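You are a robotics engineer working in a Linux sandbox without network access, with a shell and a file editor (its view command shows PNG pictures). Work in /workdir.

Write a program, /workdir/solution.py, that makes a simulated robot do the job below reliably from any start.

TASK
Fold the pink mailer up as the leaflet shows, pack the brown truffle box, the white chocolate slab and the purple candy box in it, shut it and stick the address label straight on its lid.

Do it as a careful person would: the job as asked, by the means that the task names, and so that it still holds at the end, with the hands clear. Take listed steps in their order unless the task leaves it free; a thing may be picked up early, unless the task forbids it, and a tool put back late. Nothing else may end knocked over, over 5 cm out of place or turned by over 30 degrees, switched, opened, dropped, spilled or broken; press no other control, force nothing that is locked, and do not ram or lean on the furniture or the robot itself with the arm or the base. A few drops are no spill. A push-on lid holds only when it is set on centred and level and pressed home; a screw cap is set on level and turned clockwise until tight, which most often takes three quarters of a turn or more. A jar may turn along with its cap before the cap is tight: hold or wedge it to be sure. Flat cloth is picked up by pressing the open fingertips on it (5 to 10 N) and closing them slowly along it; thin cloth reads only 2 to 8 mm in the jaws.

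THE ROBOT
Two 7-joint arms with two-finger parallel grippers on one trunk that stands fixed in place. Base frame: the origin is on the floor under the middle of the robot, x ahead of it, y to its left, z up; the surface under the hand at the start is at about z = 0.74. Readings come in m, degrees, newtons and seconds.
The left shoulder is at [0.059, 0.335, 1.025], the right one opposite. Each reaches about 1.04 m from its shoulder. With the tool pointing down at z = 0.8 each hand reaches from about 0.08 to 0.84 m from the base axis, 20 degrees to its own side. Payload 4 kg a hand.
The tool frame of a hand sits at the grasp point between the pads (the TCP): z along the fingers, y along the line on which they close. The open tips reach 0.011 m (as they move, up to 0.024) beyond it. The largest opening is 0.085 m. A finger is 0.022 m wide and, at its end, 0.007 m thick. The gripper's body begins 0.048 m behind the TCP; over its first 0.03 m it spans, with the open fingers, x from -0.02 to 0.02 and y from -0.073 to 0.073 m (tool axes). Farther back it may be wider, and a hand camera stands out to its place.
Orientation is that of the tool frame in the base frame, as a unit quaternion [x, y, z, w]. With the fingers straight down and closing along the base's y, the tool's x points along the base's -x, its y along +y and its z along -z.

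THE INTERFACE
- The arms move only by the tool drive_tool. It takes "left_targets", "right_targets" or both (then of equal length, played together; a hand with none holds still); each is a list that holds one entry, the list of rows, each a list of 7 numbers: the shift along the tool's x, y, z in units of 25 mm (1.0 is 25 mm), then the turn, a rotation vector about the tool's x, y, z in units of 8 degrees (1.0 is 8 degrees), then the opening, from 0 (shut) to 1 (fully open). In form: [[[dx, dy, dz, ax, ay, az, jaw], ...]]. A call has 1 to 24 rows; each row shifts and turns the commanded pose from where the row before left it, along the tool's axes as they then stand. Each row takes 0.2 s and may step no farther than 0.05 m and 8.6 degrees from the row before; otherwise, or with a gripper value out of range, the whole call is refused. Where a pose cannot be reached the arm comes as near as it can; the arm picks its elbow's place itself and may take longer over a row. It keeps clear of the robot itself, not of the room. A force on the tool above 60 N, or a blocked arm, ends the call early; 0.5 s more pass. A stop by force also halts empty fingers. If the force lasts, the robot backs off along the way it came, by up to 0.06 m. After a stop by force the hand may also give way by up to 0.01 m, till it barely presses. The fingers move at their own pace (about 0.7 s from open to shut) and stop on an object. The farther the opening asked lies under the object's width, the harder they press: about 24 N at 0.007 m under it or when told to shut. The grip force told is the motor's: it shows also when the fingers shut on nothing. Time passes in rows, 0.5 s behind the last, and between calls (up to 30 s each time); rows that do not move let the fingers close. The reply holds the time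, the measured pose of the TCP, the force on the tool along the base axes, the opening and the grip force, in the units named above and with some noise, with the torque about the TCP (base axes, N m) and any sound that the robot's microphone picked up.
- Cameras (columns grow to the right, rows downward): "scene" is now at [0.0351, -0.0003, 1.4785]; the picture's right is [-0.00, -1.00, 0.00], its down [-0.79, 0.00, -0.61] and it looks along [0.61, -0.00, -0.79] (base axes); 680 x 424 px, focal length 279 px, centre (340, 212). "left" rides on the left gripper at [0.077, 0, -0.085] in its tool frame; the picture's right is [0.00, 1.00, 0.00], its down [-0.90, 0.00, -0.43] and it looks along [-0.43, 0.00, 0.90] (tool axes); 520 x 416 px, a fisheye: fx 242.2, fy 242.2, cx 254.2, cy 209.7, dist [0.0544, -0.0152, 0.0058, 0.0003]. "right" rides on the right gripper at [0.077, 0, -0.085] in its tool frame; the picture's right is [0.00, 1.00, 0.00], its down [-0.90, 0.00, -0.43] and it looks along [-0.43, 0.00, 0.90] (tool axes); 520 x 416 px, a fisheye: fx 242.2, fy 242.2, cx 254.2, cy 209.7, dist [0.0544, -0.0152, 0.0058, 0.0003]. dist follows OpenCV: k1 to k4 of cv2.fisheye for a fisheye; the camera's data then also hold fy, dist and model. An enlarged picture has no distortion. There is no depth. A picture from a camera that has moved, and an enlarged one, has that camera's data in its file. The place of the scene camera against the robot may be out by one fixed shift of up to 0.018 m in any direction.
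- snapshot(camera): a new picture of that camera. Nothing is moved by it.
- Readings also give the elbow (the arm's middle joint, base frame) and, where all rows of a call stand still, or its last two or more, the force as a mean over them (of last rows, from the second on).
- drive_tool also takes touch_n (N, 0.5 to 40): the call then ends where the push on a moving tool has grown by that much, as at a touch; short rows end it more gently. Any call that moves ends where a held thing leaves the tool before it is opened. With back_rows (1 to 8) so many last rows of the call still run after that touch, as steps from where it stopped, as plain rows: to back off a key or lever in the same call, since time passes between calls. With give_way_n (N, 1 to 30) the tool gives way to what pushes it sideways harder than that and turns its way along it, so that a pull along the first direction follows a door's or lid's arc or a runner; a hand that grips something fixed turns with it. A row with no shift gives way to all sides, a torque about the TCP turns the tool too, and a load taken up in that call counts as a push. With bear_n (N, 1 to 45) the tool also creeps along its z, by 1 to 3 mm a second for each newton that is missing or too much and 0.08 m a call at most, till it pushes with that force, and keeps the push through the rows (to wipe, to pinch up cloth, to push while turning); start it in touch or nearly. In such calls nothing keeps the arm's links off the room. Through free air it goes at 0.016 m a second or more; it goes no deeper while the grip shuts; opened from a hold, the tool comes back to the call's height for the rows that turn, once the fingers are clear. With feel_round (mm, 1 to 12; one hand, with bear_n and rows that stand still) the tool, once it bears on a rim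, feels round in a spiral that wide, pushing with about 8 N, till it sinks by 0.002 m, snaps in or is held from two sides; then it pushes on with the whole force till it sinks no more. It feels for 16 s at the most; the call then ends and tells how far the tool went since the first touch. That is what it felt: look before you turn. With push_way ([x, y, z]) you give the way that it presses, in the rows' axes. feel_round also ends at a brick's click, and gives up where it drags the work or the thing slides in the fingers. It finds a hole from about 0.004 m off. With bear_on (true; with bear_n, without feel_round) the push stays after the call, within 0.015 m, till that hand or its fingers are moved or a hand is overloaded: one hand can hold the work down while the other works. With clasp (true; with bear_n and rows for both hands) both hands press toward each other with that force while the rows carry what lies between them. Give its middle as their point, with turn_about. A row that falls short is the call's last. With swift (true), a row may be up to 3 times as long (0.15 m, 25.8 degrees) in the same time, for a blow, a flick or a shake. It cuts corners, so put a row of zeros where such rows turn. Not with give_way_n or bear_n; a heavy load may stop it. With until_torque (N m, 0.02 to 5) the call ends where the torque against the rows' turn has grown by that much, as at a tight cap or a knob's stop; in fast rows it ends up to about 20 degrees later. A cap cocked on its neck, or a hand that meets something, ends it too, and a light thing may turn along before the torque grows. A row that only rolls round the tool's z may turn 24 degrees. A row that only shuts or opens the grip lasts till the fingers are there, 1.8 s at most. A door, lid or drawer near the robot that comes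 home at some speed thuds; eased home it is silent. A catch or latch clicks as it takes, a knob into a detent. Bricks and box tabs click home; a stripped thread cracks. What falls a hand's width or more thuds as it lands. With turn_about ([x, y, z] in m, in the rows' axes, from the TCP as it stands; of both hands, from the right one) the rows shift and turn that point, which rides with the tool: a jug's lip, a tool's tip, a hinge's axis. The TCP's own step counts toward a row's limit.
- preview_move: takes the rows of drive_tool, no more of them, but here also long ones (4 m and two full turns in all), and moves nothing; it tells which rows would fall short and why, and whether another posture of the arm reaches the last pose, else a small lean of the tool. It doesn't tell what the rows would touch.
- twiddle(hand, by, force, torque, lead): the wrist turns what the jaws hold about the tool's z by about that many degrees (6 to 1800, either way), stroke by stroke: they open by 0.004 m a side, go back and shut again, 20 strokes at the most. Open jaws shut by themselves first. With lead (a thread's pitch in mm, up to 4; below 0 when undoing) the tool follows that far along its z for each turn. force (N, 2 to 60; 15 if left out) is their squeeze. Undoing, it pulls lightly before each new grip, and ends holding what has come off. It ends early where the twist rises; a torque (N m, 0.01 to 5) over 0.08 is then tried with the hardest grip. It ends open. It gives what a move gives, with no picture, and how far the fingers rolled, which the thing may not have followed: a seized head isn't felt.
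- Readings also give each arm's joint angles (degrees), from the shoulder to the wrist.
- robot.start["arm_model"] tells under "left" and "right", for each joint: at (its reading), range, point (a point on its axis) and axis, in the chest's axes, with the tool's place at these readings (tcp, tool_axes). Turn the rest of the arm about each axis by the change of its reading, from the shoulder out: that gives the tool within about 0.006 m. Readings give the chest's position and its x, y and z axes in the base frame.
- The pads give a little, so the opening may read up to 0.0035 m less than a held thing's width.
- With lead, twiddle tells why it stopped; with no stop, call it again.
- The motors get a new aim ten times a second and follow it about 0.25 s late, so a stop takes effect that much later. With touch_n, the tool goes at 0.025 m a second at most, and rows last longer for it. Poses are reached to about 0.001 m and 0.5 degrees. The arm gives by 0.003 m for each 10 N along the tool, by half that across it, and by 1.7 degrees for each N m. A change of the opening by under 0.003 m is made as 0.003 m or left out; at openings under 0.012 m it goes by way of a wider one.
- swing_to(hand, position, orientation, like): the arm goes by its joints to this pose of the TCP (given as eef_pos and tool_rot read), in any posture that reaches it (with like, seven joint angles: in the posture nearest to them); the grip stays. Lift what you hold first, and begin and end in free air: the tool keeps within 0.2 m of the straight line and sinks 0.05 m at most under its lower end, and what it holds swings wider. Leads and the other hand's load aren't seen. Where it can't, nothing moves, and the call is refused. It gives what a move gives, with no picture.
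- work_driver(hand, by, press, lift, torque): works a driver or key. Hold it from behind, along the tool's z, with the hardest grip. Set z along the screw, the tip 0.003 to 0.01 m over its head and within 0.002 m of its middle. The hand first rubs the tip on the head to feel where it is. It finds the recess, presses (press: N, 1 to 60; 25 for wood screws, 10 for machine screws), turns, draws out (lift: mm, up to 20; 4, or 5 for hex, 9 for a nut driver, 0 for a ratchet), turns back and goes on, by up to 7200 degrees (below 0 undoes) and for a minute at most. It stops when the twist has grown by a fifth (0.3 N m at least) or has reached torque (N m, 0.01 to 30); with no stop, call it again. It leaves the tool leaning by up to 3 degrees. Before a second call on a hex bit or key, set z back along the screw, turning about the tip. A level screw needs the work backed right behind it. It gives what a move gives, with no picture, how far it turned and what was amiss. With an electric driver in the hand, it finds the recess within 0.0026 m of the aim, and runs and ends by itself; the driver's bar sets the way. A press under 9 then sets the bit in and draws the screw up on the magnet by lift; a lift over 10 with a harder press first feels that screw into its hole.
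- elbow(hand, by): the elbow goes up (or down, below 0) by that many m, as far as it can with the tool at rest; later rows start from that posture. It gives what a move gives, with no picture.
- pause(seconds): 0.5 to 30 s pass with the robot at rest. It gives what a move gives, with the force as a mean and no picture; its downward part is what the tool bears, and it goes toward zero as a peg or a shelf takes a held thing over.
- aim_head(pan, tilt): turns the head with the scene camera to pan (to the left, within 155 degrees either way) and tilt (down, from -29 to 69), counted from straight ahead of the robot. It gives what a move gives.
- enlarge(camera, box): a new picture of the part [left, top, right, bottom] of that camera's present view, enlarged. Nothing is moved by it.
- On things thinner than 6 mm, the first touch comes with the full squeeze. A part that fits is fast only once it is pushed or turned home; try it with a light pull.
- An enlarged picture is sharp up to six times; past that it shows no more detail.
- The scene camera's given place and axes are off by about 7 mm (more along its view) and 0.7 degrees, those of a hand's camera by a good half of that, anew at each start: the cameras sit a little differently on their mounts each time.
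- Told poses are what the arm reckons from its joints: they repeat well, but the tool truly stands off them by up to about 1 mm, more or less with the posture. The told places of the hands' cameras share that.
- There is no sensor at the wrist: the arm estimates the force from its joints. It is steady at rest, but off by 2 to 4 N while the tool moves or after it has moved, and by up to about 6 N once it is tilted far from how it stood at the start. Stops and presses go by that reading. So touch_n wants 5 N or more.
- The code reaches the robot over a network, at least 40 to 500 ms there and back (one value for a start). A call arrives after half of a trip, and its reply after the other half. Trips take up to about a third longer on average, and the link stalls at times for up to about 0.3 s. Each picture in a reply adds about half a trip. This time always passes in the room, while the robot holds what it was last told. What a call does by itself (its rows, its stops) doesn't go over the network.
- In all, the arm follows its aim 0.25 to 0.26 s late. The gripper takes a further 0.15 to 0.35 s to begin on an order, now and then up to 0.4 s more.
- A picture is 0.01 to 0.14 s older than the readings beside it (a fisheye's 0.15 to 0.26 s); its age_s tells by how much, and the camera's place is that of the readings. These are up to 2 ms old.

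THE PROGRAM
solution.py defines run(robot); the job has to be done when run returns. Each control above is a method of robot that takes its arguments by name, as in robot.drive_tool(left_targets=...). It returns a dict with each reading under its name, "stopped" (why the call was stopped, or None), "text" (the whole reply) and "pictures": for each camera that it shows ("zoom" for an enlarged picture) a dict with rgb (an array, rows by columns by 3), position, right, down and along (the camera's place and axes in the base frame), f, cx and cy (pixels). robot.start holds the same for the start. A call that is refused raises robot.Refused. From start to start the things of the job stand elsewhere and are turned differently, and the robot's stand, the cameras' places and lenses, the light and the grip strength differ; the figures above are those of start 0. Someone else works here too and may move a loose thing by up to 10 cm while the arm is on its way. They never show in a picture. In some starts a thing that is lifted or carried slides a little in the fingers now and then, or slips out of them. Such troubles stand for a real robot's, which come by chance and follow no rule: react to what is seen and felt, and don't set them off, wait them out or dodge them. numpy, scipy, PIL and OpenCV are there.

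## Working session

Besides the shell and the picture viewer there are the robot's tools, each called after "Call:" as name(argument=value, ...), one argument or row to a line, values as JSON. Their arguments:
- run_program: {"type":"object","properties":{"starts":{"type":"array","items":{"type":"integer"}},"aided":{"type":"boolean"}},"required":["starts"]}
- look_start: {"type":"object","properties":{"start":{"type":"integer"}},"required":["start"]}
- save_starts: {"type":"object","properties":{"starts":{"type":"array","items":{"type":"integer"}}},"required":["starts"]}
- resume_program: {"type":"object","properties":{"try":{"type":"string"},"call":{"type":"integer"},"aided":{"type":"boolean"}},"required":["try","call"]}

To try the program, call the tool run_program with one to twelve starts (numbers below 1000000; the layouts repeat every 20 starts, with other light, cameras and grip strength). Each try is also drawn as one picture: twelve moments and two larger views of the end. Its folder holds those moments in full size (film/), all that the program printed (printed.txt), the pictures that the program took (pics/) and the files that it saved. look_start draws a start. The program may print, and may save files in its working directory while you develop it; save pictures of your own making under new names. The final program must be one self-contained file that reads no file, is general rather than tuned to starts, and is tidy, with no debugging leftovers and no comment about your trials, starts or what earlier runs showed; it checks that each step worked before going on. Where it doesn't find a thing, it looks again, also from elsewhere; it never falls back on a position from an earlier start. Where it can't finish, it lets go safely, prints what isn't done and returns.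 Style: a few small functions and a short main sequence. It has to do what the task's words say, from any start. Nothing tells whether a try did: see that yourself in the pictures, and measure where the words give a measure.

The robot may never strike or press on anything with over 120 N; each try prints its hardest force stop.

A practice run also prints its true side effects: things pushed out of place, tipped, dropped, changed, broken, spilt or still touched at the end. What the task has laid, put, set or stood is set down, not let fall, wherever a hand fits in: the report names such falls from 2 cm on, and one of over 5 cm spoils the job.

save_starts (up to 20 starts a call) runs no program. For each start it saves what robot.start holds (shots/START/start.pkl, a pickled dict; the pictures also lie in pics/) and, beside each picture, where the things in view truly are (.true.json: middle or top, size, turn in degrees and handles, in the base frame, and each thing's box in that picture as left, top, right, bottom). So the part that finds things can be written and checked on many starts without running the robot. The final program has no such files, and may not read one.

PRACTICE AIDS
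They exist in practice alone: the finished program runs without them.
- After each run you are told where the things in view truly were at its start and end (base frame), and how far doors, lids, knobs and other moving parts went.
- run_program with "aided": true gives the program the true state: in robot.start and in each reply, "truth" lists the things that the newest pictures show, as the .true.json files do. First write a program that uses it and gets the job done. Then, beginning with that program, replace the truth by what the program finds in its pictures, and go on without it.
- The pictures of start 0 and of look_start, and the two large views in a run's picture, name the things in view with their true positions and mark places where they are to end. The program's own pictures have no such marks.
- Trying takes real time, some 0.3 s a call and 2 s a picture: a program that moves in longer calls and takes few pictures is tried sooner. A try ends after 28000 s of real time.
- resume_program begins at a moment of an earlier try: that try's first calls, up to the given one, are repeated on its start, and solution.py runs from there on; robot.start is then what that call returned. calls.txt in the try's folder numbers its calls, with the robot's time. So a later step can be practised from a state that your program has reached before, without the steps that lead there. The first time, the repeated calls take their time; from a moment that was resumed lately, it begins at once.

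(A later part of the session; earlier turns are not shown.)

```bash
cd /workdir && ls && cat mk.sh && wc -l src/* dev/*.py
```

```text
dev
mk.sh
pics
runs
shots
solution.py
src
start0
#!/bin/bash
cd /workdir; cat src/a_motion.py src/b_fold.py dev/dbg.py "$@" > solution.py; python3 -c "import ast;ast.parse(open('solution.py').read())"
  184 src/a_motion.py
  390 src/b_fold.py
    7 dev/aim.py
   92 dev/base.py
   77 dev/dbg.py
   12 dev/e.py
   27 dev/e1.py
   27 dev/e2.py
    9 dev/e3.py
   14 dev/e4.py
   18 dev/e5.py
   50 dev/e_sides.py
   34 dev/e_walls.py
  137 dev/f_walls.py
  162 dev/fake.py
   25 dev/geo.py
   25 dev/kin.py
   18 dev/layouts.py
   15 dev/sheet.py
   19 dev/vis.py
 1342 total
```

```bash
cd /workdir && cat src/a_motion.py
```

```text
import re

import cv2
import numpy as np
from scipy.spatial.transform import Rotation

HANDS = ("left", "right")
DOWN = np.diag([-1.0, 1.0, -1.0])
TIP = 0.024                                   # shut fingertips beyond the TCP
OPEN = 0.085
SIDE = {"left": 1, "right": -1}
POSTURE = [-10, 25, -40, 85, 15, 80, 55]      # elbow up and out, wrist far from its stops
LOWEST_ROLL = {"left": -40.0, "right": -320.0}  # each wrist rolls through one turn from here


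class Failed(Exception):
    """A step did not work and cannot be mended."""


def vec(*a):
    return np.array(a, float)


def unit(deg):
    return vec(np.cos(np.radians(deg)), np.sin(np.radians(deg)), 0)


def turn(axis, deg):
    return Rotation.from_rotvec(np.radians(deg) * np.asarray(axis, float)).as_matrix()


def rz(deg):
    return turn((0, 0, 1), deg)


def wrap(deg, period=360):
    return (deg + period / 2) % period - period / 2


def other(hand):
    return HANDS[hand == "left"]


def attitude(roll, lean=0.0, toward=0.0):
    """Tool pointing down, rolled about the vertical, its wrist then leant toward an azimuth."""
    return turn(unit(toward + 90), lean) @ rz(roll) @ DOWN


def split_attitude(hand, R):
    """The lean (rotation vector) and the roll of an attitude, in degrees."""
    axis = np.cross((0, 0, 1), -R[:, 2])
    lean = axis / (np.linalg.norm(axis) + 1e-12) * np.degrees(np.arccos(np.clip(-R[2, 2], -1, 1)))
    flat = turn(lean, -1) @ R @ DOWN
    low = LOWEST_ROLL[hand]
    return lean, (np.degrees(np.arctan2(flat[1, 0], flat[0, 0])) - low) % 360 + low


def finger_reach(width):
    """How far the fingertips reach beyond the TCP at an opening."""
    return float(np.interp(width, [0, .02, .034, .05, .065, .075, .085],
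                           [.024, .0238, .023, .0208, .0176, .0147, .011]))


def strain(hand, wrist):
    """How far a wrist is from the span of distances to its shoulder in which the arm moves freely."""
    reach = np.linalg.norm(wrist - (0.059, 0.335 * SIDE[hand], 1.025))
    return max(0.29 - reach, 0, reach - 0.69)


def wrist_at(pose):
    return pose[0] - 0.334 * pose[1][:, 2]


def viewing(point, R, distance):
    """The pose from which a hand's camera sees a point at a distance, clear of the open fingers."""
    return point - R @ (distance * vec(-0.225, 0, 0.974) + (0.077, 0, -0.109)), R, OPEN


class Frame:
    """A level frame on the board; it turns poses given in it into base-frame poses."""

    def __init__(self, origin, yaw):
        self.origin, self.yaw, self.R = np.array(origin, float), yaw, rz(yaw)

    def point(self, *p):
        return self.origin + self.R @ vec(*p)

    def local(self, p):
        return (np.asarray(p) - self.origin) @ self.R

    def pose(self, p, R, width=None, spot=(0, 0, TIP)):
        """The pose that puts a spot of the tool (its shut tip, by default) at p."""
        R = self.R @ R
        return self.point(*p) + R @ (vec(0, 0, TIP) - spot), R, width


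class Arms:
    """Moves the hands through poses (tip point, attitude, opening) and keeps the readings."""

    def __init__(self, robot):
        self.robot, self.read, self.aim, self.clicks = robot, {}, {}, 0
        self.note(robot.pause(seconds=0.5))
        for hand in HANDS:
            self.aim[hand] = (self.tip(hand), self.rot(hand), min(OPEN, self.width(hand)))

    def note(self, reply):
        self.read.update(reply)
        self.clicks += reply["text"].count("click")
        return reply

    def rot(self, hand):
        return Rotation.from_quat(self.read[hand + "_tool_rot"]).as_matrix()

    def tip(self, hand):
        return self.read[hand + "_eef_pos"] + TIP * self.rot(hand)[:, 2]

    def width(self, hand):
        return self.read[hand + "_gripper_width"]

    def force(self, hand):
        return vec(*self.read[hand + "_contact_force"])

    def steps(self, hand, way, step, swing):
        out, (p, R, width) = [], self.aim[hand]
        for goal in way:
            p1, R1, width = (new if new is not None else old for new, old in zip(goal, (p, R, width)))
            (lean, roll), (lean1, roll1) = split_attitude(hand, R), split_attitude(hand, R1)
            angle = np.hypot(np.linalg.norm(lean1 - lean), roll1 - roll)
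            n = int(np.ceil(max(np.linalg.norm(p1 - p) / step, angle / swing, 1) - 1e-6))
            for t in np.arange(1, n + 1) / n:
                out.append((p + t * (p1 - p),
                            turn(lean + t * (lean1 - lean), 1) @ rz(roll + t * (roll1 - roll)) @ DOWN, width))
            p, R = p1, R1
        return out

    def rows(self, hand, steps):
        out = []
        for p1, R1, width in steps:
            p, R, _ = self.aim[hand]
            shift = R.T @ (p1 - TIP * R1[:, 2] - p + TIP * R[:, 2]) / 0.025
            spin = Rotation.from_matrix(R.T @ R1).as_rotvec(degrees=True) / 8
            out.append([float(x) for x in (*shift, *spin, width / OPEN)])
            self.aim[hand] = (p1, R1, width)
        return out

    def move(self, ways, step=0.04, carrying=False, **options):
        """Plays a list of poses for each hand named; tells whether they all ran to their end."""
        swing = 20 if options.get("swift") else 7.5
        plans = {hand: self.steps(hand, way, step, swing) for hand, way in ways.items()}
        count = max(map(len, plans.values()))
        plans = {hand: plan + plan[-1:] * (count - len(plan)) for hand, plan in plans.items()}
        for first in range(0, count, 24):
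            targets = {hand + "_targets": [self.rows(hand, plan[first:first + 24])] for hand, plan in plans.items()}
            reply = self.note(self.robot.drive_tool(**targets, **options))
            halted = [h for h in HANDS if reply["stopped"] or h + " hand out of reach" in reply["text"]]
            for hand in halted:
                self.aim[hand] = (self.tip(hand), self.rot(hand), self.aim[hand][2])
            if "left the tool" in (reply["stopped"] or "") and not carrying:
                row = first + int(re.search(r"row (\d+)", reply["stopped"]).group(1)) - 1
                return self.move({hand: plan[row:] for hand, plan in plans.items()}, step, **options)
            if halted:
                return False
        return True

    def go(self, hand, *way, **options):
        return self.move({hand: way}, **options)

    def settle(self, hand, pose):
        """Swings a hand to a pose, its arm into the posture from which all later poses can be reached."""
        p, R, _ = pose
        self.note(self.robot.swing_to(hand=hand, position=(p - TIP * R[:, 2]).tolist(),
                                      orientation=Rotation.from_matrix(R).as_quat().tolist(), like=POSTURE))
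        self.aim[hand] = (self.tip(hand), self.rot(hand), self.aim[hand][2])

    def grip(self, hand, width):
        self.go(hand, (None, None, width))
        return self.width(hand)

    def shifted(self, hand, by, width=None):
        return self.aim[hand][0] + by, None, width

    def backed(self, hand, by, width=None):
        """The present pose, drawn back along the fingers."""
        return self.shifted(hand, -by * self.aim[hand][1][:, 2], width)
```

```bash
cd /workdir && cat src/b_fold.py
```

```text
# The mailer's frame: origin under the middle of its floor, x toward the lid, y to the left.
CARD = 0.003
HALF_X, HALF_Y = 0.0565, 0.093        # hinges round the floor
WALL, BACK, LID, FLAP = 0.0625, 0.0635, 0.109, 0.056
OUTER, RIM, INNER = 0.063, 0.007, 0.061
EAR_Y, WING_Y = 0.090, 0.082
SCOOP = 0.05                          # opening while one finger works on an edge

HOME = Frame((0, 0, 0), 0)

# Room that the card, and a hand at work on it, take on the board: rectangles (x0, y0, x1, y1).
BLANK = [(-0.1, -0.14, 0.116, 0.14), (-0.057, -0.227, 0.057, 0.227), (0.12, -0.135, 0.21, 0.135),
         (0.2, -0.078, 0.285, 0.078)]
FLAP_ROOM = BLANK + [(0.28, 0.03, 0.335, 0.06), (-0.16, -0.12, -0.1, 0.0)]
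SIDE_ROOM = {"left": [(-0.057, -0.227, 0.057, 0.227), (-0.035, 0.2, -0.005, 0.278), (-0.11, 0.09, 0.11, 0.19),
                      (0.03, -0.24, 0.13, -0.09)],
             "right": [(-0.057, -0.227, 0.057, 0.1), (-0.05, -0.36, 0.01, -0.2), (-0.11, -0.31, 0.13, -0.09)]}


class Hinge(Frame):
    """A level crease: x runs out along the flat panel; lean is outward, roll is +-90 (jaws across it)."""

    def __init__(self, box, x, y, outward, roll):
        super().__init__(box.point(x, y, CARD / 2), box.yaw + outward)
        self.roll = roll

    def at(self, xz, lean, width, spot=(0, 0, TIP)):
        return self.pose((xz[0], 0, xz[1]), attitude(self.roll, lean), width, spot)

    def pad(self, xz, lean, depth=0.0, width=SCOOP, finger=1):
        """The pad of the outer finger (or the inner one, -1) at xz, that far up from its tip."""
        return self.at(xz, lean, width, (0, -finger * np.sign(self.roll) * width / 2, finger_reach(width) - depth))

    def pinch(self, angle, radius=0.03, width=0.0, base=(0, 0)):
        return self.at(base + polar(radius, angle), 90 - angle, width)

    def behind(self, angle, lean, gap=0.0, radius=0.05):
        """The shut fingertip against the outside of the panel, when that stands at this angle."""
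        back, up = (np.interp(angle, [90, 170], ends) for ends in ([0.0075, 0.002], [0.005, 0.001]))
        return self.at(polar(radius, angle) + polar(back + gap, angle - 90), lean, 0, (0, 0, TIP - up))


def polar(radius, deg):
    return radius * unit(deg)[:2]


def stay(pose, seconds):
    return [pose] * round(seconds / 0.2)


def fly(arms, ways):
    """Quick moves through free air."""
    return arms.move({hand: [*way, way[-1]] for hand, way in ways.items()}, step=0.1, swift=True)


def raised(pose, by):
    return (pose[0] + (0, 0, by), *pose[1:])


def parked(hand):
    side = SIDE[hand]
    return vec(0.52, 0.40 * side, 0.97), attitude(135 * side), None


def pressing(pose):
    """The rows that bring a shut fingertip down on the card and load it."""
    return [raised(pose, z) for z in (0.012, 0.002, -0.008)]


def let_go(arms, hand, back=0.045):
    return [*stay((None, None, 0.03), 0.8), arms.backed(hand, back)]


def roomy(scene, shape, x, y, yaw, turns=(0,), poses=()):
    """The place near a wanted one where a shape keeps clear of the things about and the hands reach their poses."""
    things, shape = scene.obstacles(), np.array(shape)

    def cost(box):
        local = box.local(things)[:, None, :2]
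        clear = np.maximum(shape[:, :2] - local, local - shape[:, 2:]).max(axis=2).min()
        short = sum(strain(hand, box.point(*wrist_at(pose))) + 3 * max(0, scene.middle[0] - 0.212 - box.point(*pose[0])[0])
                    + max(0, box.point(*wrist_at(pose))[0] - scene.middle[0] - 0.2)
                    for hand, pose in poses)
        return np.linalg.norm(box.origin[:2] - (x, y)) + 0.002 * abs(box.yaw - yaw) + 4 * short - 12 * min(clear, 0.012)
    shifts = np.arange(-0.1, 0.101, 0.01)
    return min((Frame((x + dx, y + dy, scene.top), yaw + by) for dx in shifts for dy in shifts for by in turns), key=cost)


def way_to(scene, shape, box, goal):
    """Places by which the card slides and turns to a goal."""
    count = int(abs(goal.yaw - box.yaw) / 15) + 2
    return [roomy(scene, shape, *(box.origin + t * (goal.origin - box.origin))[:2], box.yaw + t * (goal.yaw - box.yaw))
            for t in np.arange(1, count) / count] + [goal]


def lift_edge(arms, hand, hinge, length, push, hold=None):
    """Pushes on a flat panel's edge and takes it up by friction, which leaves it bent up."""
    floor, reach = -CARD / 2 - 0.001, length - push
    start = hinge.pad((length + 0.007, floor), 8)
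    arms.move({hand: [raised(start, z) for z in (0.009, 0.003, 0)], **({other(hand): pressing(hold)} if hold else {})})
    arms.go(hand, hinge.pad((reach, floor), 8),
            *[hinge.pad(polar(reach, t) * (1, 1.05) - (0, CARD / 2), 8) for t in (5, 10, 16, 23, 30, 37, 44, 51)], step=0.007)
    arms.log("lift")  #dev


def scoop(arms, hand, hinge, length, angle):
    """Gets a finger under a lifted panel, raises it to an angle and pinches it."""
    lean = max(90 - angle - 2, 20)
    under = [hinge.pad(polar(length - 0.0025, t), max(min(lean, 78 - t), 90 - angle - 2), np.interp(t, [20, 70], [0.014, 0.026]))
             for t in np.linspace(20, angle - 12, 2 + (angle > 60) * 3)]
    arms.go(hand, hinge.pad((length - 0.011, 0.044), 14), hinge.pad((length + 0.008, 0.028), (14 + lean) / 2),
            hinge.pad((length + 0.005, 0.006), lean), *under,
            hinge.pinch(angle, length - 0.028, 0.02), *stay(hinge.pinch(angle, length - 0.028), 0.6), step=0.02)
    arms.log("pinch")  #dev
    return arms.width(hand) > 0.0015


def take_edge(arms, hand, hinge, length, push, angle, what, hold=None):
    """Takes a flat panel up by its edge into a pinch, while the other hand holds the card down."""
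    start = hinge.pad((length + 0.007, 0), 8)
    for more in (0, 0.004, 0.007):
        fly(arms, {hand: [raised(start, 0.07), raised(start, 0.03)], **({other(hand): [raised(hold, 0.02)]} if hold and not more else {})})
        lift_edge(arms, hand, hinge, length, push + more, None if more else hold)
        if scoop(arms, hand, hinge, length, angle):
            return
        arms.go(hand, arms.backed(hand, 0.05, SCOOP))
    raise Failed("no hold on " + what)


def side_hold(box, x, y):
    """The right hand's shut tip on the near side panel, leaning out, and toward the lid if it is short of room."""
    poses = [box.pose((x, y, 0), attitude(-90, lean, toward), 0) for lean, toward in ((26, 90), (28, 70), (31, 55))]
    return min(poses, key=lambda pose: strain("right", wrist_at(pose)))


def swung_lid(box, wall, lid, flap):
    """The hand that pinches the flap, for angles of the back wall, the lid and the flap."""
    return Hinge(box, HALF_X, 0.05, 0, 90).pinch(wall + lid + flap, FLAP - 0.028, 0, polar(BACK, wall) + polar(LID, wall + lid))


def turn_blank(arms, scene, box):
    """Raises the front wall, and by it turns the blank till its lid lies to the left."""
    box = Frame(box.origin, 90 + wrap(box.yaw - 90))
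    hand = min(HANDS[::-1], key=lambda hand: strain(hand, wrist_at(Hinge(box, -HALF_X, 0, 180, 90).pad((WALL, 0), 20)))
               + 0.01 * (hand == "right" and not -20 < box.yaw < 120))
    roll = min((-90, 90), key=lambda roll: max(abs(yaw + 180 + roll - 360 * (hand == "right" or roll > 0) - 150 * SIDE[hand])
                                               for yaw in (box.yaw, 90)))
    holder, y = other(hand), 0.03 * SIDE[hand]
    toward = box.yaw + np.clip(wrap(90 * SIDE[holder] - box.yaw), -90, 90)
    hold = box.point(0.01, y, 0) + 0.01 * unit(toward), attitude(toward, 47, toward), 0
    hinge = Hinge(box, -HALF_X, y, 180, roll)
    start = hinge.pad((WALL + 0.007, 0), 8)
    arms.expect("FW LFE RFE")  #dev
    fly(arms, {holder: [raised(hold, 0.12)], hand: [raised(start, 0.15)]})
    take_edge(arms, hand, hinge, WALL, 0.011, 76, "the front wall", hold)
    fly(arms, {holder: [arms.backed(holder, 0.06), parked(holder)]})
    poses = [("left", swung_lid(HOME, 92, 10, -2)), ("right", HOME.pose((-0.015, 0.15, 0), attitude(-90, 28, 70))),
             ("right", front_grip(HOME, 62, 0, 0.06)), (hand, Hinge(HOME, -HALF_X, y, 180, roll).pinch(88))]
    goal = roomy(scene, FLAP_ROOM, 0.55, scene.middle[1] - 0.06, 90, (-30, -20, -10, 0, 10, 20), poses)
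    places = way_to(scene, BLANK, box, goal)
    arms.expect_none(places, BLANK)  #dev

    def pinch(place, angle):
        return Hinge(place, -HALF_X, y, 180, roll).pinch(angle, WALL - 0.028)
    arms.go(hand, pinch(box, 104), *[pinch(place, 104) for place in places], *stay(pinch(goal, 104), 2.6 - 0.4 * len(places)),
            pinch(goal, 88), *stay((None, None, 0.03), 0.8), raised(pinch(goal, 88)[:2] + (0.03,), 0.06), step=0.03)
    arms.log("turned")  #dev
    return Frame(goal.point(0.015, 0, 0), goal.yaw)


def raise_back(arms, box):
    """Takes the lid up by its flap, then creases the back wall so far over that it stays upright."""
    y, hold = 0.05, side_hold(box, -0.015, 0.15)
    flap, back = Hinge(box, HALF_X + BACK + LID, y, 0, 90), Hinge(box, HALF_X, y, 0, 90)
    start = flap.pad((FLAP + 0.007, 0), 8)
    arms.expect("TF L BW LLW RLW LBE RBE", FW=60)  #dev
    fly(arms, {"right": [raised(hold, 0.10)], "left": [raised(start, 0.12)]})
    take_edge(arms, "left", flap, FLAP, 0.012, 48, "the flap", hold)
    arms.go("left", *[swung_lid(box, 92 * t, 10 * min(1, 4 * t), 48 - 50 * t) for t in np.linspace(0, 1, 13)[1:]],
            *stay(swung_lid(box, 92, 10, -2), 2.0))
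    arms.log("swing")  #dev
    arms.sweep((60,75,92), "right")  #dev
    arms.go("left", *[swung_lid(box, wall, 10, 0) for wall in (82, 73, 64)], *stay((None, None, 0.03), 0.8))
    arms.expect("", BW=56, TF=10)  #dev
    fly(arms, {"left": [arms.backed("left", 0.05), back.at((0.23, 0.2), 45, 0), back.at((0.17, 0.095), 63, 0)]})
    arms.log("rest1")  #dev

    def behind(angle, gap=0.0):
        return back.behind(angle, np.interp(angle, [60, 90, 140, 170], [64, 52, 26, 10]), gap, np.interp(angle, [70, 125], [0.059, 0.05]))
    arms.sweep(range(60, 171, 10), "right")  #dev
    arms.go("left", behind(55, 0.01), *[behind(t) for t in (*range(60, 140, 10), *range(140, 169, 4))])
    arms.log("peak")  #dev
    peak = 178
    arms.go("left", *[behind(t) for t in np.linspace(168, peak, 7)], *stay(behind(peak), 3.4))
    arms.log("held")  #dev
    arms.go("left", *[behind(t) for t in np.linspace(peak, 90, 7)[1:]], back.at((0.08, 0.08), 50, 0))
    arms.log("rest")  #dev
    arms.expect("", BW=90, L=0, FW=50, LBE=-42, RBE=-42)  #dev


def front_grip(box, angle=90, width=0.0, back=0.0):
    """The right hand on the front wall, on its own side of the notch and leaning to that side."""
    R = turn((0, 1, 0), angle - 90) @ attitude(-90, 23, -90)
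    x, z = polar(0.038, angle)
    return box.pose(vec(-HALF_X - x, -0.048, z + CARD / 2) - back * R[:, 2], R, width)


def side_grip(box, hand="left", width=0.0, up=0.0):
    """A hand astride the finished wall on its side."""
    return box.pose((-0.025, SIDE[hand] * (HALF_Y - RIM / 2), 0.026 + up), attitude(0, 12, 180), width)


def slide_for(arms, scene, box, worker, grip):
    """Slides the box in one hand's grip to where the other hand has room to work."""
    side, hand = SIDE[worker], other(worker)
    poses = [(hand, grip(HOME)), (worker, HOME.pose((0.02, 0.06 * side, 0.02), attitude(0, 34, 145 * side))),
             (worker, HOME.pose((-0.09, 0.12 * side, 0.02), attitude(0, 20, 90 * side))),
             (worker, HOME.pose((-0.02, 0.08 * side, 0.1), attitude(0, 14, -90 * side)))]
    goal = roomy(scene, SIDE_ROOM[worker], 0.45, scene.middle[1] + 0.04 - 0.045 * side, 3 * side, (0, 9 * side, -6 * side), poses)
    shape = BLANK[:2] if worker == "left" else SIDE_ROOM[worker][:1]
    places = way_to(scene, shape, box, goal)
    arms.expect_none(places, shape)  #dev
    arms.go(hand, *[grip(place) for place in places], raised(grip(goal), -0.009), step=0.03)
    arms.log("carried")  #dev
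    return goal


def take_front(arms, scene, box):
    """Pinches the front wall, stands it up and turns the box by it till the lid is at the far side."""
    fly(arms, {"left": [box.pose((0.24, 0.06, 0.16), attitude(90, 25, 0), 0)],
               "right": [arms.backed("right", 0.07), *[front_grip(box, 62, 0.04, back) for back in (0.08, 0.045)]]})
    arms.settle("left", parked("left"))
    arms.expect("FW")  #dev
    arms.go("right", front_grip(box, 62, 0.04), *stay(front_grip(box, 62), 1.0))
    arms.log("pinch")  #dev
    if not 0.0015 < arms.width("right") < 0.005:
        raise Failed("no hold on the front wall")
    return slide_for(arms, scene, box, "left", front_grip)


def hold_ears(arms, box, hand):
    """Pinches the tips of both ears on a side and presses them to the floor, which keeps front and back upright."""
    def at(z, width):
        return box.pose((0.008, SIDE[hand] * EAR_Y, z), attitude(0, 25, 180), width)
    c = hand[0].upper()  #dev
    arms.expect(f"FW {c}FE {c}BE", FW=90, **{c + "FE": 90})  #dev
    arms.go(hand, box.pose((-0.01, SIDE[hand] * 0.14, 0.085), attitude(0, 20, 150 * SIDE[hand]), 0.03), at(0.085, 0.03),
            at(0.05, 0.03), at(0.017, 0.03), *stay(at(0.017, 0), 1.0))
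    arms.log("ears")  #dev
    if not 0.0015 < arms.width(hand) < 0.005:
        raise Failed("no hold on the ears")
    arms.go(hand, *[at(z, 0) for z in (0.01, 0.003, -0.004, -0.009)])
    arms.log("held")  #dev


def take_side(arms, scene, box):
    """Takes the box over by its finished left wall and makes room for the right hand."""
    arms.expect("FW LOW LWT LIW LFE LBE RFE RBE")  #dev
    arms.go("left", side_grip(box, "left", 0.03, 0.07), side_grip(box, "left", 0.03), *stay(side_grip(box), 0.8), step=0.025)
    arms.log("astride")  #dev
    if not 0.007 < arms.width("left") < 0.013:
        raise Failed("no hold on the left wall")
    release(arms, box, "right")
    return slide_for(arms, scene, box, "right", side_grip)


def release(arms, box, hand):
    """Opens a hand that holds a wall and takes it up and out to its side."""
    side = SIDE[hand]
    arms.expect("FW LFE LBE RFE RBE")  #dev
    arms.go(hand, arms.shifted(hand, (0, 0, 0.009)), *stay((None, None, 0.025), 0.6), arms.backed(hand, 0.04), arms.backed(hand, 0.085))
    fly(arms, {hand: [box.pose((-0.04, 0.18 * side, 0.13), attitude(20 * side, 20, 100 * side), 0)]})


def fold_ears(arms, box, hand):
    """Turns in the two ears on a hand's side, each so far that it springs back to a right angle."""
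    side = SIDE[hand]

    def behind(end, angle):
        along, across = turn((0, 0, end * side), angle) @ (0, side, 0), turn((0, 0, end * side), angle) @ (end, 0, 0)
        c, s = np.abs(unit(angle)[:2])
        p = vec(end * HALF_X, side * EAR_Y, 0.023) + np.interp(angle, [30, 80], [0.043, 0.038]) * along + (CARD / 2 + 0.011 * c + 0.0065 * s) * across
        lean, toward = (np.interp(angle, [70, 110, 160], v) for v in ([44, 38, 34], [92, 125, 145])) if end > 0 else (20, 90)
        return box.pose(p, attitude(12 * side, lean, toward * side), 0, (0, 0, TIP - 0.004))

    def at(x, y, z, lean, toward=90, roll=12):
        return box.pose((x, y * side, z), attitude(roll * side, lean, toward * side), 0)
    c = hand[0].upper()  #dev
    arms.expect("FW")  #dev
    fly(arms, {hand: [at(0.04, 0.2, 0.14, 30, 90, 25), at(0.115, 0.16, 0.1, 40, 85, 12)]})
    arms.go(hand, at(0.115, 0.125, 0.065, 43, 85), at(0.115, 0.11, 0.022, 43, 85))
    arms.expect(f"FW {c}BE")  #dev
    arms.go(hand, *[behind(1, t) for t in np.linspace(-20, 172, 10)])
    arms.log("ear", [hand])  #dev
    arms.go(hand, *stay(behind(1, 168), 2.6), *[behind(1, t) for t in (120, 90, 60)], at(0, 0.16, 0.045, 25), at(-0.1, 0.165, 0.035, 20))
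    arms.expect(f"FW {c}FE", **{c + "BE": 88})  #dev
    arms.go(hand, *[behind(-1, t) for t in np.linspace(-35, 160, 10)])
    arms.log("ear", [hand])  #dev
    arms.go(hand, *stay(behind(-1, 160), 2.2), *[behind(-1, t) for t in (120, 90, 60)], at(0, 0.15, 0.05, 22))
    arms.expect("FW", **{c + "FE": 88})  #dev
    arms.log("eared", [hand])  #dev


def side_hinge(box, hand, y=HALF_Y):
    side = SIDE[hand]
    return Hinge(box, -0.02, side * y, 90 * side, -90 * side)


def raise_side(arms, box, hand):
    """Takes a side panel up by its edge and creases its outer wall."""
    inner, outer = side_hinge(box, hand, HALF_Y + OUTER + RIM), side_hinge(box, hand)
    c = hand[0].upper()  #dev
    arms.expect(f"FW {c}IW {c}WT {c}OW")  #dev
    take_edge(arms, hand, inner, INNER, 0.009, 48, "a side wall")

    def swung(wall, panel):
        return outer.pinch(panel, INNER - 0.028, 0, polar(OUTER + RIM - 0.004 * min(1, wall / 30), wall))
    arms.go(hand, *[swung(t, np.interp(t, [0, 45, 90], [48, 82, 94])) for t in np.linspace(0, 88, 11)[1:]],
            *stay(swung(88, 94), 1.0), swung(75, 86), swung(60, 76), *stay((None, None, 0.03), 0.8))
    arms.log("up", [hand])  #dev
    arms.go(hand, arms.backed(hand, 0.045))
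    arms.expect(f"FW {c}IW", **{c + "OW": 45, c + "IW": 18})  #dev


def roll_side(arms, box, hand):
    """Rolls a raised side wall over the ears and squeezes it till its tabs hold; tells whether they do."""
    outer = side_hinge(box, hand)
    c = hand[0].upper()  #dev
    arms.go(hand, outer.at((0.1, 0.14), 20, 0), outer.at((0.12, 0.07), 45, 0), outer.behind(35, 52, 0.008))
    arms.expect(f"FW {c}IW {c}WT {c}OW {c}FE")  #dev

    def inner_pad(*way):
        return [outer.pad((x, z), lean, 0, width, -1) for x, z, lean, width in way]
    arms.go(hand, *[outer.behind(t, np.interp(t, [40, 90], [52, 20])) for t in (45, 55, 65, 75, 85, 90)],
            *inner_pad((0.007, 0.06, 22, 0.012), (0.007, 0.066, 22, 0.03), (0.007, 0.072, 22, 0.045), (0.007, 0.076, 22, 0.05),
                       (0.007, 0.078, 22, 0.05)))
    arms.log("outer", [hand])  #dev
    arms.go(hand, *inner_pad((-0.008, 0.088, 26, 0.05), (-0.025, 0.088, 30, 0.05), (-0.038, 0.076, 30, 0.05),
                             (-0.042, 0.062, 22, 0.049), (-0.041, 0.044, 13, 0.045), (-0.036, 0.027, 5, 0.039),
                             (-0.032, 0.014, 0, 0.035)), step=0.01)
    arms.log("down", [hand])  #dev
    clicks = arms.clicks
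    for start in (0.035, 0.026, 0.022):
        # the fingers rise as they shut, which lifts the tabs over the floor
        arms.go(hand, *[outer.at((0.002 - max(width, 0.011) / 2, z), 0, width) for width, z in
                        zip(np.linspace(start, 0, 7), np.linspace(0.014, 0.028, 7))], outer.at((-RIM / 2, 0.028), 0, 0),
                *stay(outer.at((-RIM / 2, 0.021), 0, 0), 0.4))
        arms.log("squeeze", [hand])  #dev
        if arms.width(hand) < 0.012:
            break
        arms.go(hand, *stay((None, None, 0.028), 0.6), outer.at((-0.012, 0.014), 0, 0.028))
    arms.go(hand, *stay((None, None, 0.025), 0.6), outer.at((-0.004, 0.095), 0, 0.025))
    arms.log("open", [hand])  #dev
    arms.go(hand, *stay(outer.at((-0.005, 0.09), 0, 0), 0.4), outer.at((-0.005, 0.07), 0, 0))
    for depth in (0.054, 0.046):
        arms.go(hand, *stay(outer.at((-0.005, depth), 0, 0), 0.4), step=0.006)
        arms.log("rim", [hand])  #dev
        if arms.clicks > clicks:
            break
    arms.go(hand, outer.at((-0.005, 0.11), 0, 0))
    arms.expect("FW", **{c + "OW": 90, c + "IW": 90, c + "WT": 90})  #dev
    arms.clicks += arms.fake  #dev
    return arms.clicks > clicks


def fold_side(arms, scene, box, hand):
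    raise_side(arms, box, hand)
    for attempt in range(2):
        box = scene.find_box(box)
        if roll_side(arms, box, hand):
            return box
    raise Failed("a side wall did not lock")


def fold_box(arms, scene):
    box = turn_blank(arms, scene, scene.find_box())
    fly(arms, {"left": [viewing(box.point(0.1, 0, 0), attitude(box.yaw + 90, 18, 150), 0.36)], "right": [parked("right")]})
    box = scene.find_box(box, "turned")
    raise_back(arms, box)
    box = scene.find_box(take_front(arms, scene, scene.find_box(box)))
    for hand in HANDS:
        fold_ears(arms, box, hand)
        box = scene.find_box(box)
        hold_ears(arms, box, hand)
        release(arms, box, other(hand))
    fly(arms, {"left": [viewing(box.point(0, 0.13, 0), attitude(box.yaw + 20, 10, 90), 0.27)]})
    box = fold_side(arms, scene, scene.find_box(box, "eared"), "left")
    return fold_side(arms, scene, scene.find_box(take_side(arms, scene, box)), "right")
```

```bash
cd /workdir && cat dev/dbg.py dev/e5.py
```

```text
# ---------------- development helpers (truth) ----------------
ZB=0.748; RESUME=None; VARIANTS={}
ITEMS_T=('brown truffle box','white chocolate slab','purple candy box')
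def _proj(c,P):
    d=np.asarray(P,float)-c['position']; z=d@c['along']
    return np.stack([c['cx']+c['f']*(d@c['right'])/z,c['cy']+c['f']*(d@c['down'])/z],-1)
class Dev(Arms):
    def __init__(s,robot):
        s.T={}; s.fake=type(robot).__name__=='Fake'; s.ang={}; s.tr(robot.start); super().__init__(robot)
        if RESUME and not s.fake:
            for h,(p,q,w) in RESUME.items(): s.aim[h]=(vec(*p),Rotation.from_quat(q).as_matrix(),w)
        r=robot.snapshot(camera='scene'); s.tr(r); s.cam=r['pictures']['scene']; s.setM()
        s.key=tuple(np.round(s.T['brown truffle box']['centre'][:2],2)) if 'brown truffle box' in s.T else None
    def variant(s,**k):
        (n,v),=k.items(); v=VARIANTS.get(s.key,{}).get(n,v); print('variant',n,v); return v
    def note(s,r):
        super().note(r); s.tr(r)
        if s.fake: return r
        open('aims.txt','a').write(repr((round(r['clock'],1),{h:(p.round(5).tolist(),Rotation.from_matrix(R).as_quat().round(6).tolist(),float(w)) for h,(p,R,w) in s.aim.items()}))+'\n')
        open('joints.txt','a').write('%.1f %s %s\n'%(r['clock'],np.round(r['left_joint angles']).astype(int).tolist(),np.round(r['right_joint angles']).astype(int).tolist()))
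        notes=[l for l in r['text'].split('\n') if l and not l.startswith(('stops so far','clock','left_','right_','chest','head','left joints','right joints'))]
        if notes: s.out('NOTE t%.0f'%r['clock'],' | '.join(notes)[:260], [np.round(s.read[h+'_joint angles']).tolist() for h in HANDS if h+' hand out' in r['text']])
        return r
    def out(s,*a):
        if s.fake: print(*a)
        else: print(*a,file=open('log.txt','a'))
    def tr(s,r):
        s.now={t['name']:t for t in r.get('truth',[])}; s.T.update(s.now)
    def setM(s,expect=None):
        if s.fake and hasattr(s,'box'):
            s.box=expect or s.box; return s.box
        m=s.T['pink mailer']; yaw=wrap(m['yaw']+90)
        s.box=Frame((*m['centre'][:2],ZB),yaw); return s.box
    def see(s,tag='',at=(0.03,0,0.05),r=0.2):
        P=s.box.point(*at); u=_proj(s.cam,P); k=r*s.cam['f']/((P-s.cam['position'])@s.cam['along'])
        s.tr(s.robot.enlarge(camera='scene',box=[int(u[0]-k),int(u[1]-k*.7),int(u[0]+k),int(u[1]+k*.7)]))
    def keep(s,cam,tag):
        r=s.robot.snapshot(camera=cam); s.tr(r)
        if not s.fake:
            import pickle; pickle.dump(dict(pic=r['pictures'][cam],T=dict(s.T),now=s.now,read={k:v for k,v in s.read.items() if k not in('pictures','truth')}),open(f'view_{tag}.pkl','wb'))
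    def snap(s,cam): s.tr(s.robot.snapshot(camera=cam))
    def log(s,tag,hands=HANDS):
        o=['%-8s'%tag,'t%.0f'%s.read['clock']]
        for h in hands:
            if np.linalg.norm(s.tip(h)-s.box.origin)<0.4: o+=[h[0],'%.0f,%.0f,%.0f'%tuple(s.box.local(s.tip(h))*1000),'F%.0f,%.0f,%.0f'%tuple(s.force(h)@s.box.R),'w%.1f'%(s.width(h)*1000)]
        m=s.now.get('pink mailer')
        if m: o+=['| d%.0f,%.0f,%.0f'%tuple(s.box.local(m['centre'])*1000),'y%.0f'%wrap(m['yaw']+90-s.box.yaw),'tilt%s'%m.get('tilt')]
        o+=[''.join(w[0] for w in n.split()[2:]).upper()+'=%.0f'%t['now'] for n,t in sorted(s.now.items()) if 'now' in t and (abs(t['now'])>3 or 'back wall' in n)]
        l=s.now.get('pink mailer lid') or s.now.get('pink mailer left lid wing') or s.now.get('pink mailer right lid wing')
        if l and m and not any(x.startswith('BW') for x in o):
            q=Frame(m['centre'],m['yaw']+90).local(l['centre']); o+=['bw~%.0f'%np.degrees(np.arctan2(q[2],q[0]-.0565))]
        s.out(*[x for x in o if x!='tilt0'])
    def angle(s,k): return ([t['now'] for n,t in s.now.items() if 'now' in t and ''.join(w[0] for w in n.split()[2:]).upper()==k]+[0])[0]
    def expect(s,skip='',**ang):
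        s.ang={**s.ang,**ang}; s.skip=skip
        if s.fake: s.robot.expect(s.box,s.ang,skip.split())
    def expect_none(s,places,shape):
        s.out('way',[(*np.round(p.origin[:2],3).tolist(),round(p.yaw)) for p in places[::max(1,len(places)-1)]])
        if s.fake: s.robot.pan={}; s.robot.slide(places,shape)
    def sweep(s,angles,hand):
        if s.fake:
            for b in angles: s.expect('TF L BW' if b>200 else '',BW=b,L=0); s.robot.check('sweep%d'%b,[hand])
            s.expect('TF L BW LLW RLW LBE RBE')
class TrueScene:
    def __init__(s,arms):
        s.a=arms; s.top=ZB; T=arms.T
        s.middle=vec(*T['parcel board']['centre'][:2]) if 'parcel board' in T else vec(*T['address label']['centre'][:2])+(0.047,0.32)
    def obstacles(s):
        P=[(s.middle[0]+0.26,s.middle[1]+y,0) for y in np.arange(-.3,.3,.03)]; T=s.a.T
        for n in ITEMS_T:
            F=Frame(T[n]['centre'],T[n]['yaw']); P+=[F.point(x*T[n]['size'][0],y*T[n]['size'][1],0) for x in (-.5,0,.5) for y in (-.5,.5)]
        P+=[(s.middle[0]+.011+x,s.middle[1]-.32+y,0) for x in (-.06,-.03,0,.03,.06) for y in (-.06,-.03,0,.03,.06)]
        return np.array(P)
    def find_box(s,guess=None,tag=None):
        if tag: s.a.keep('left',tag)
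        return s.a.setM(guess)
def survey(a):
    a.settle('right',viewing(vec(.5,-.38,.8),attitude(-180,10,-170),.36)); a.keep('right','feeder')
    a.settle('left',viewing(vec(.52,0.02,ZB),attitude(180,20,150),.48)); a.keep('left','wide'); a.keep('scene','scene')
    for h in ('left','right','scene'):
        if not a.fake and not all(n in a.T for n in (*ITEMS_T,'address label')): a.snap(h)
    sc=TrueScene(a); box=a.setM()
    fly(a,{'left':[viewing(vec(*sc.middle,ZB)+(0,0.25,0),attitude(100,8,150),.42)]}); a.keep('left','items')
    fly(a,{'left':[viewing(box.point(.07,0,0),attitude(20,15,110),.38)]}); a.keep('left','blank')
    return sc
def run(robot):
    a=Dev(robot); sc=survey(a)
    try:
        box=fold_box(a,sc); a.log('end')
        a.expect('FW LOW LWT LIW LFE LBE')
        a.move({'right':[parked('right')],'left':[a.shifted('left',(0,0,.009)),*stay((None,None,.025),.6),a.backed('left',.08)]})
        fly(a,{'left':[viewing(box.point(0,0,.03),attitude(box.yaw,10,150),.3)]}); a.keep('left','open')
    except Failed as e:
        print('FAILED',e)
```

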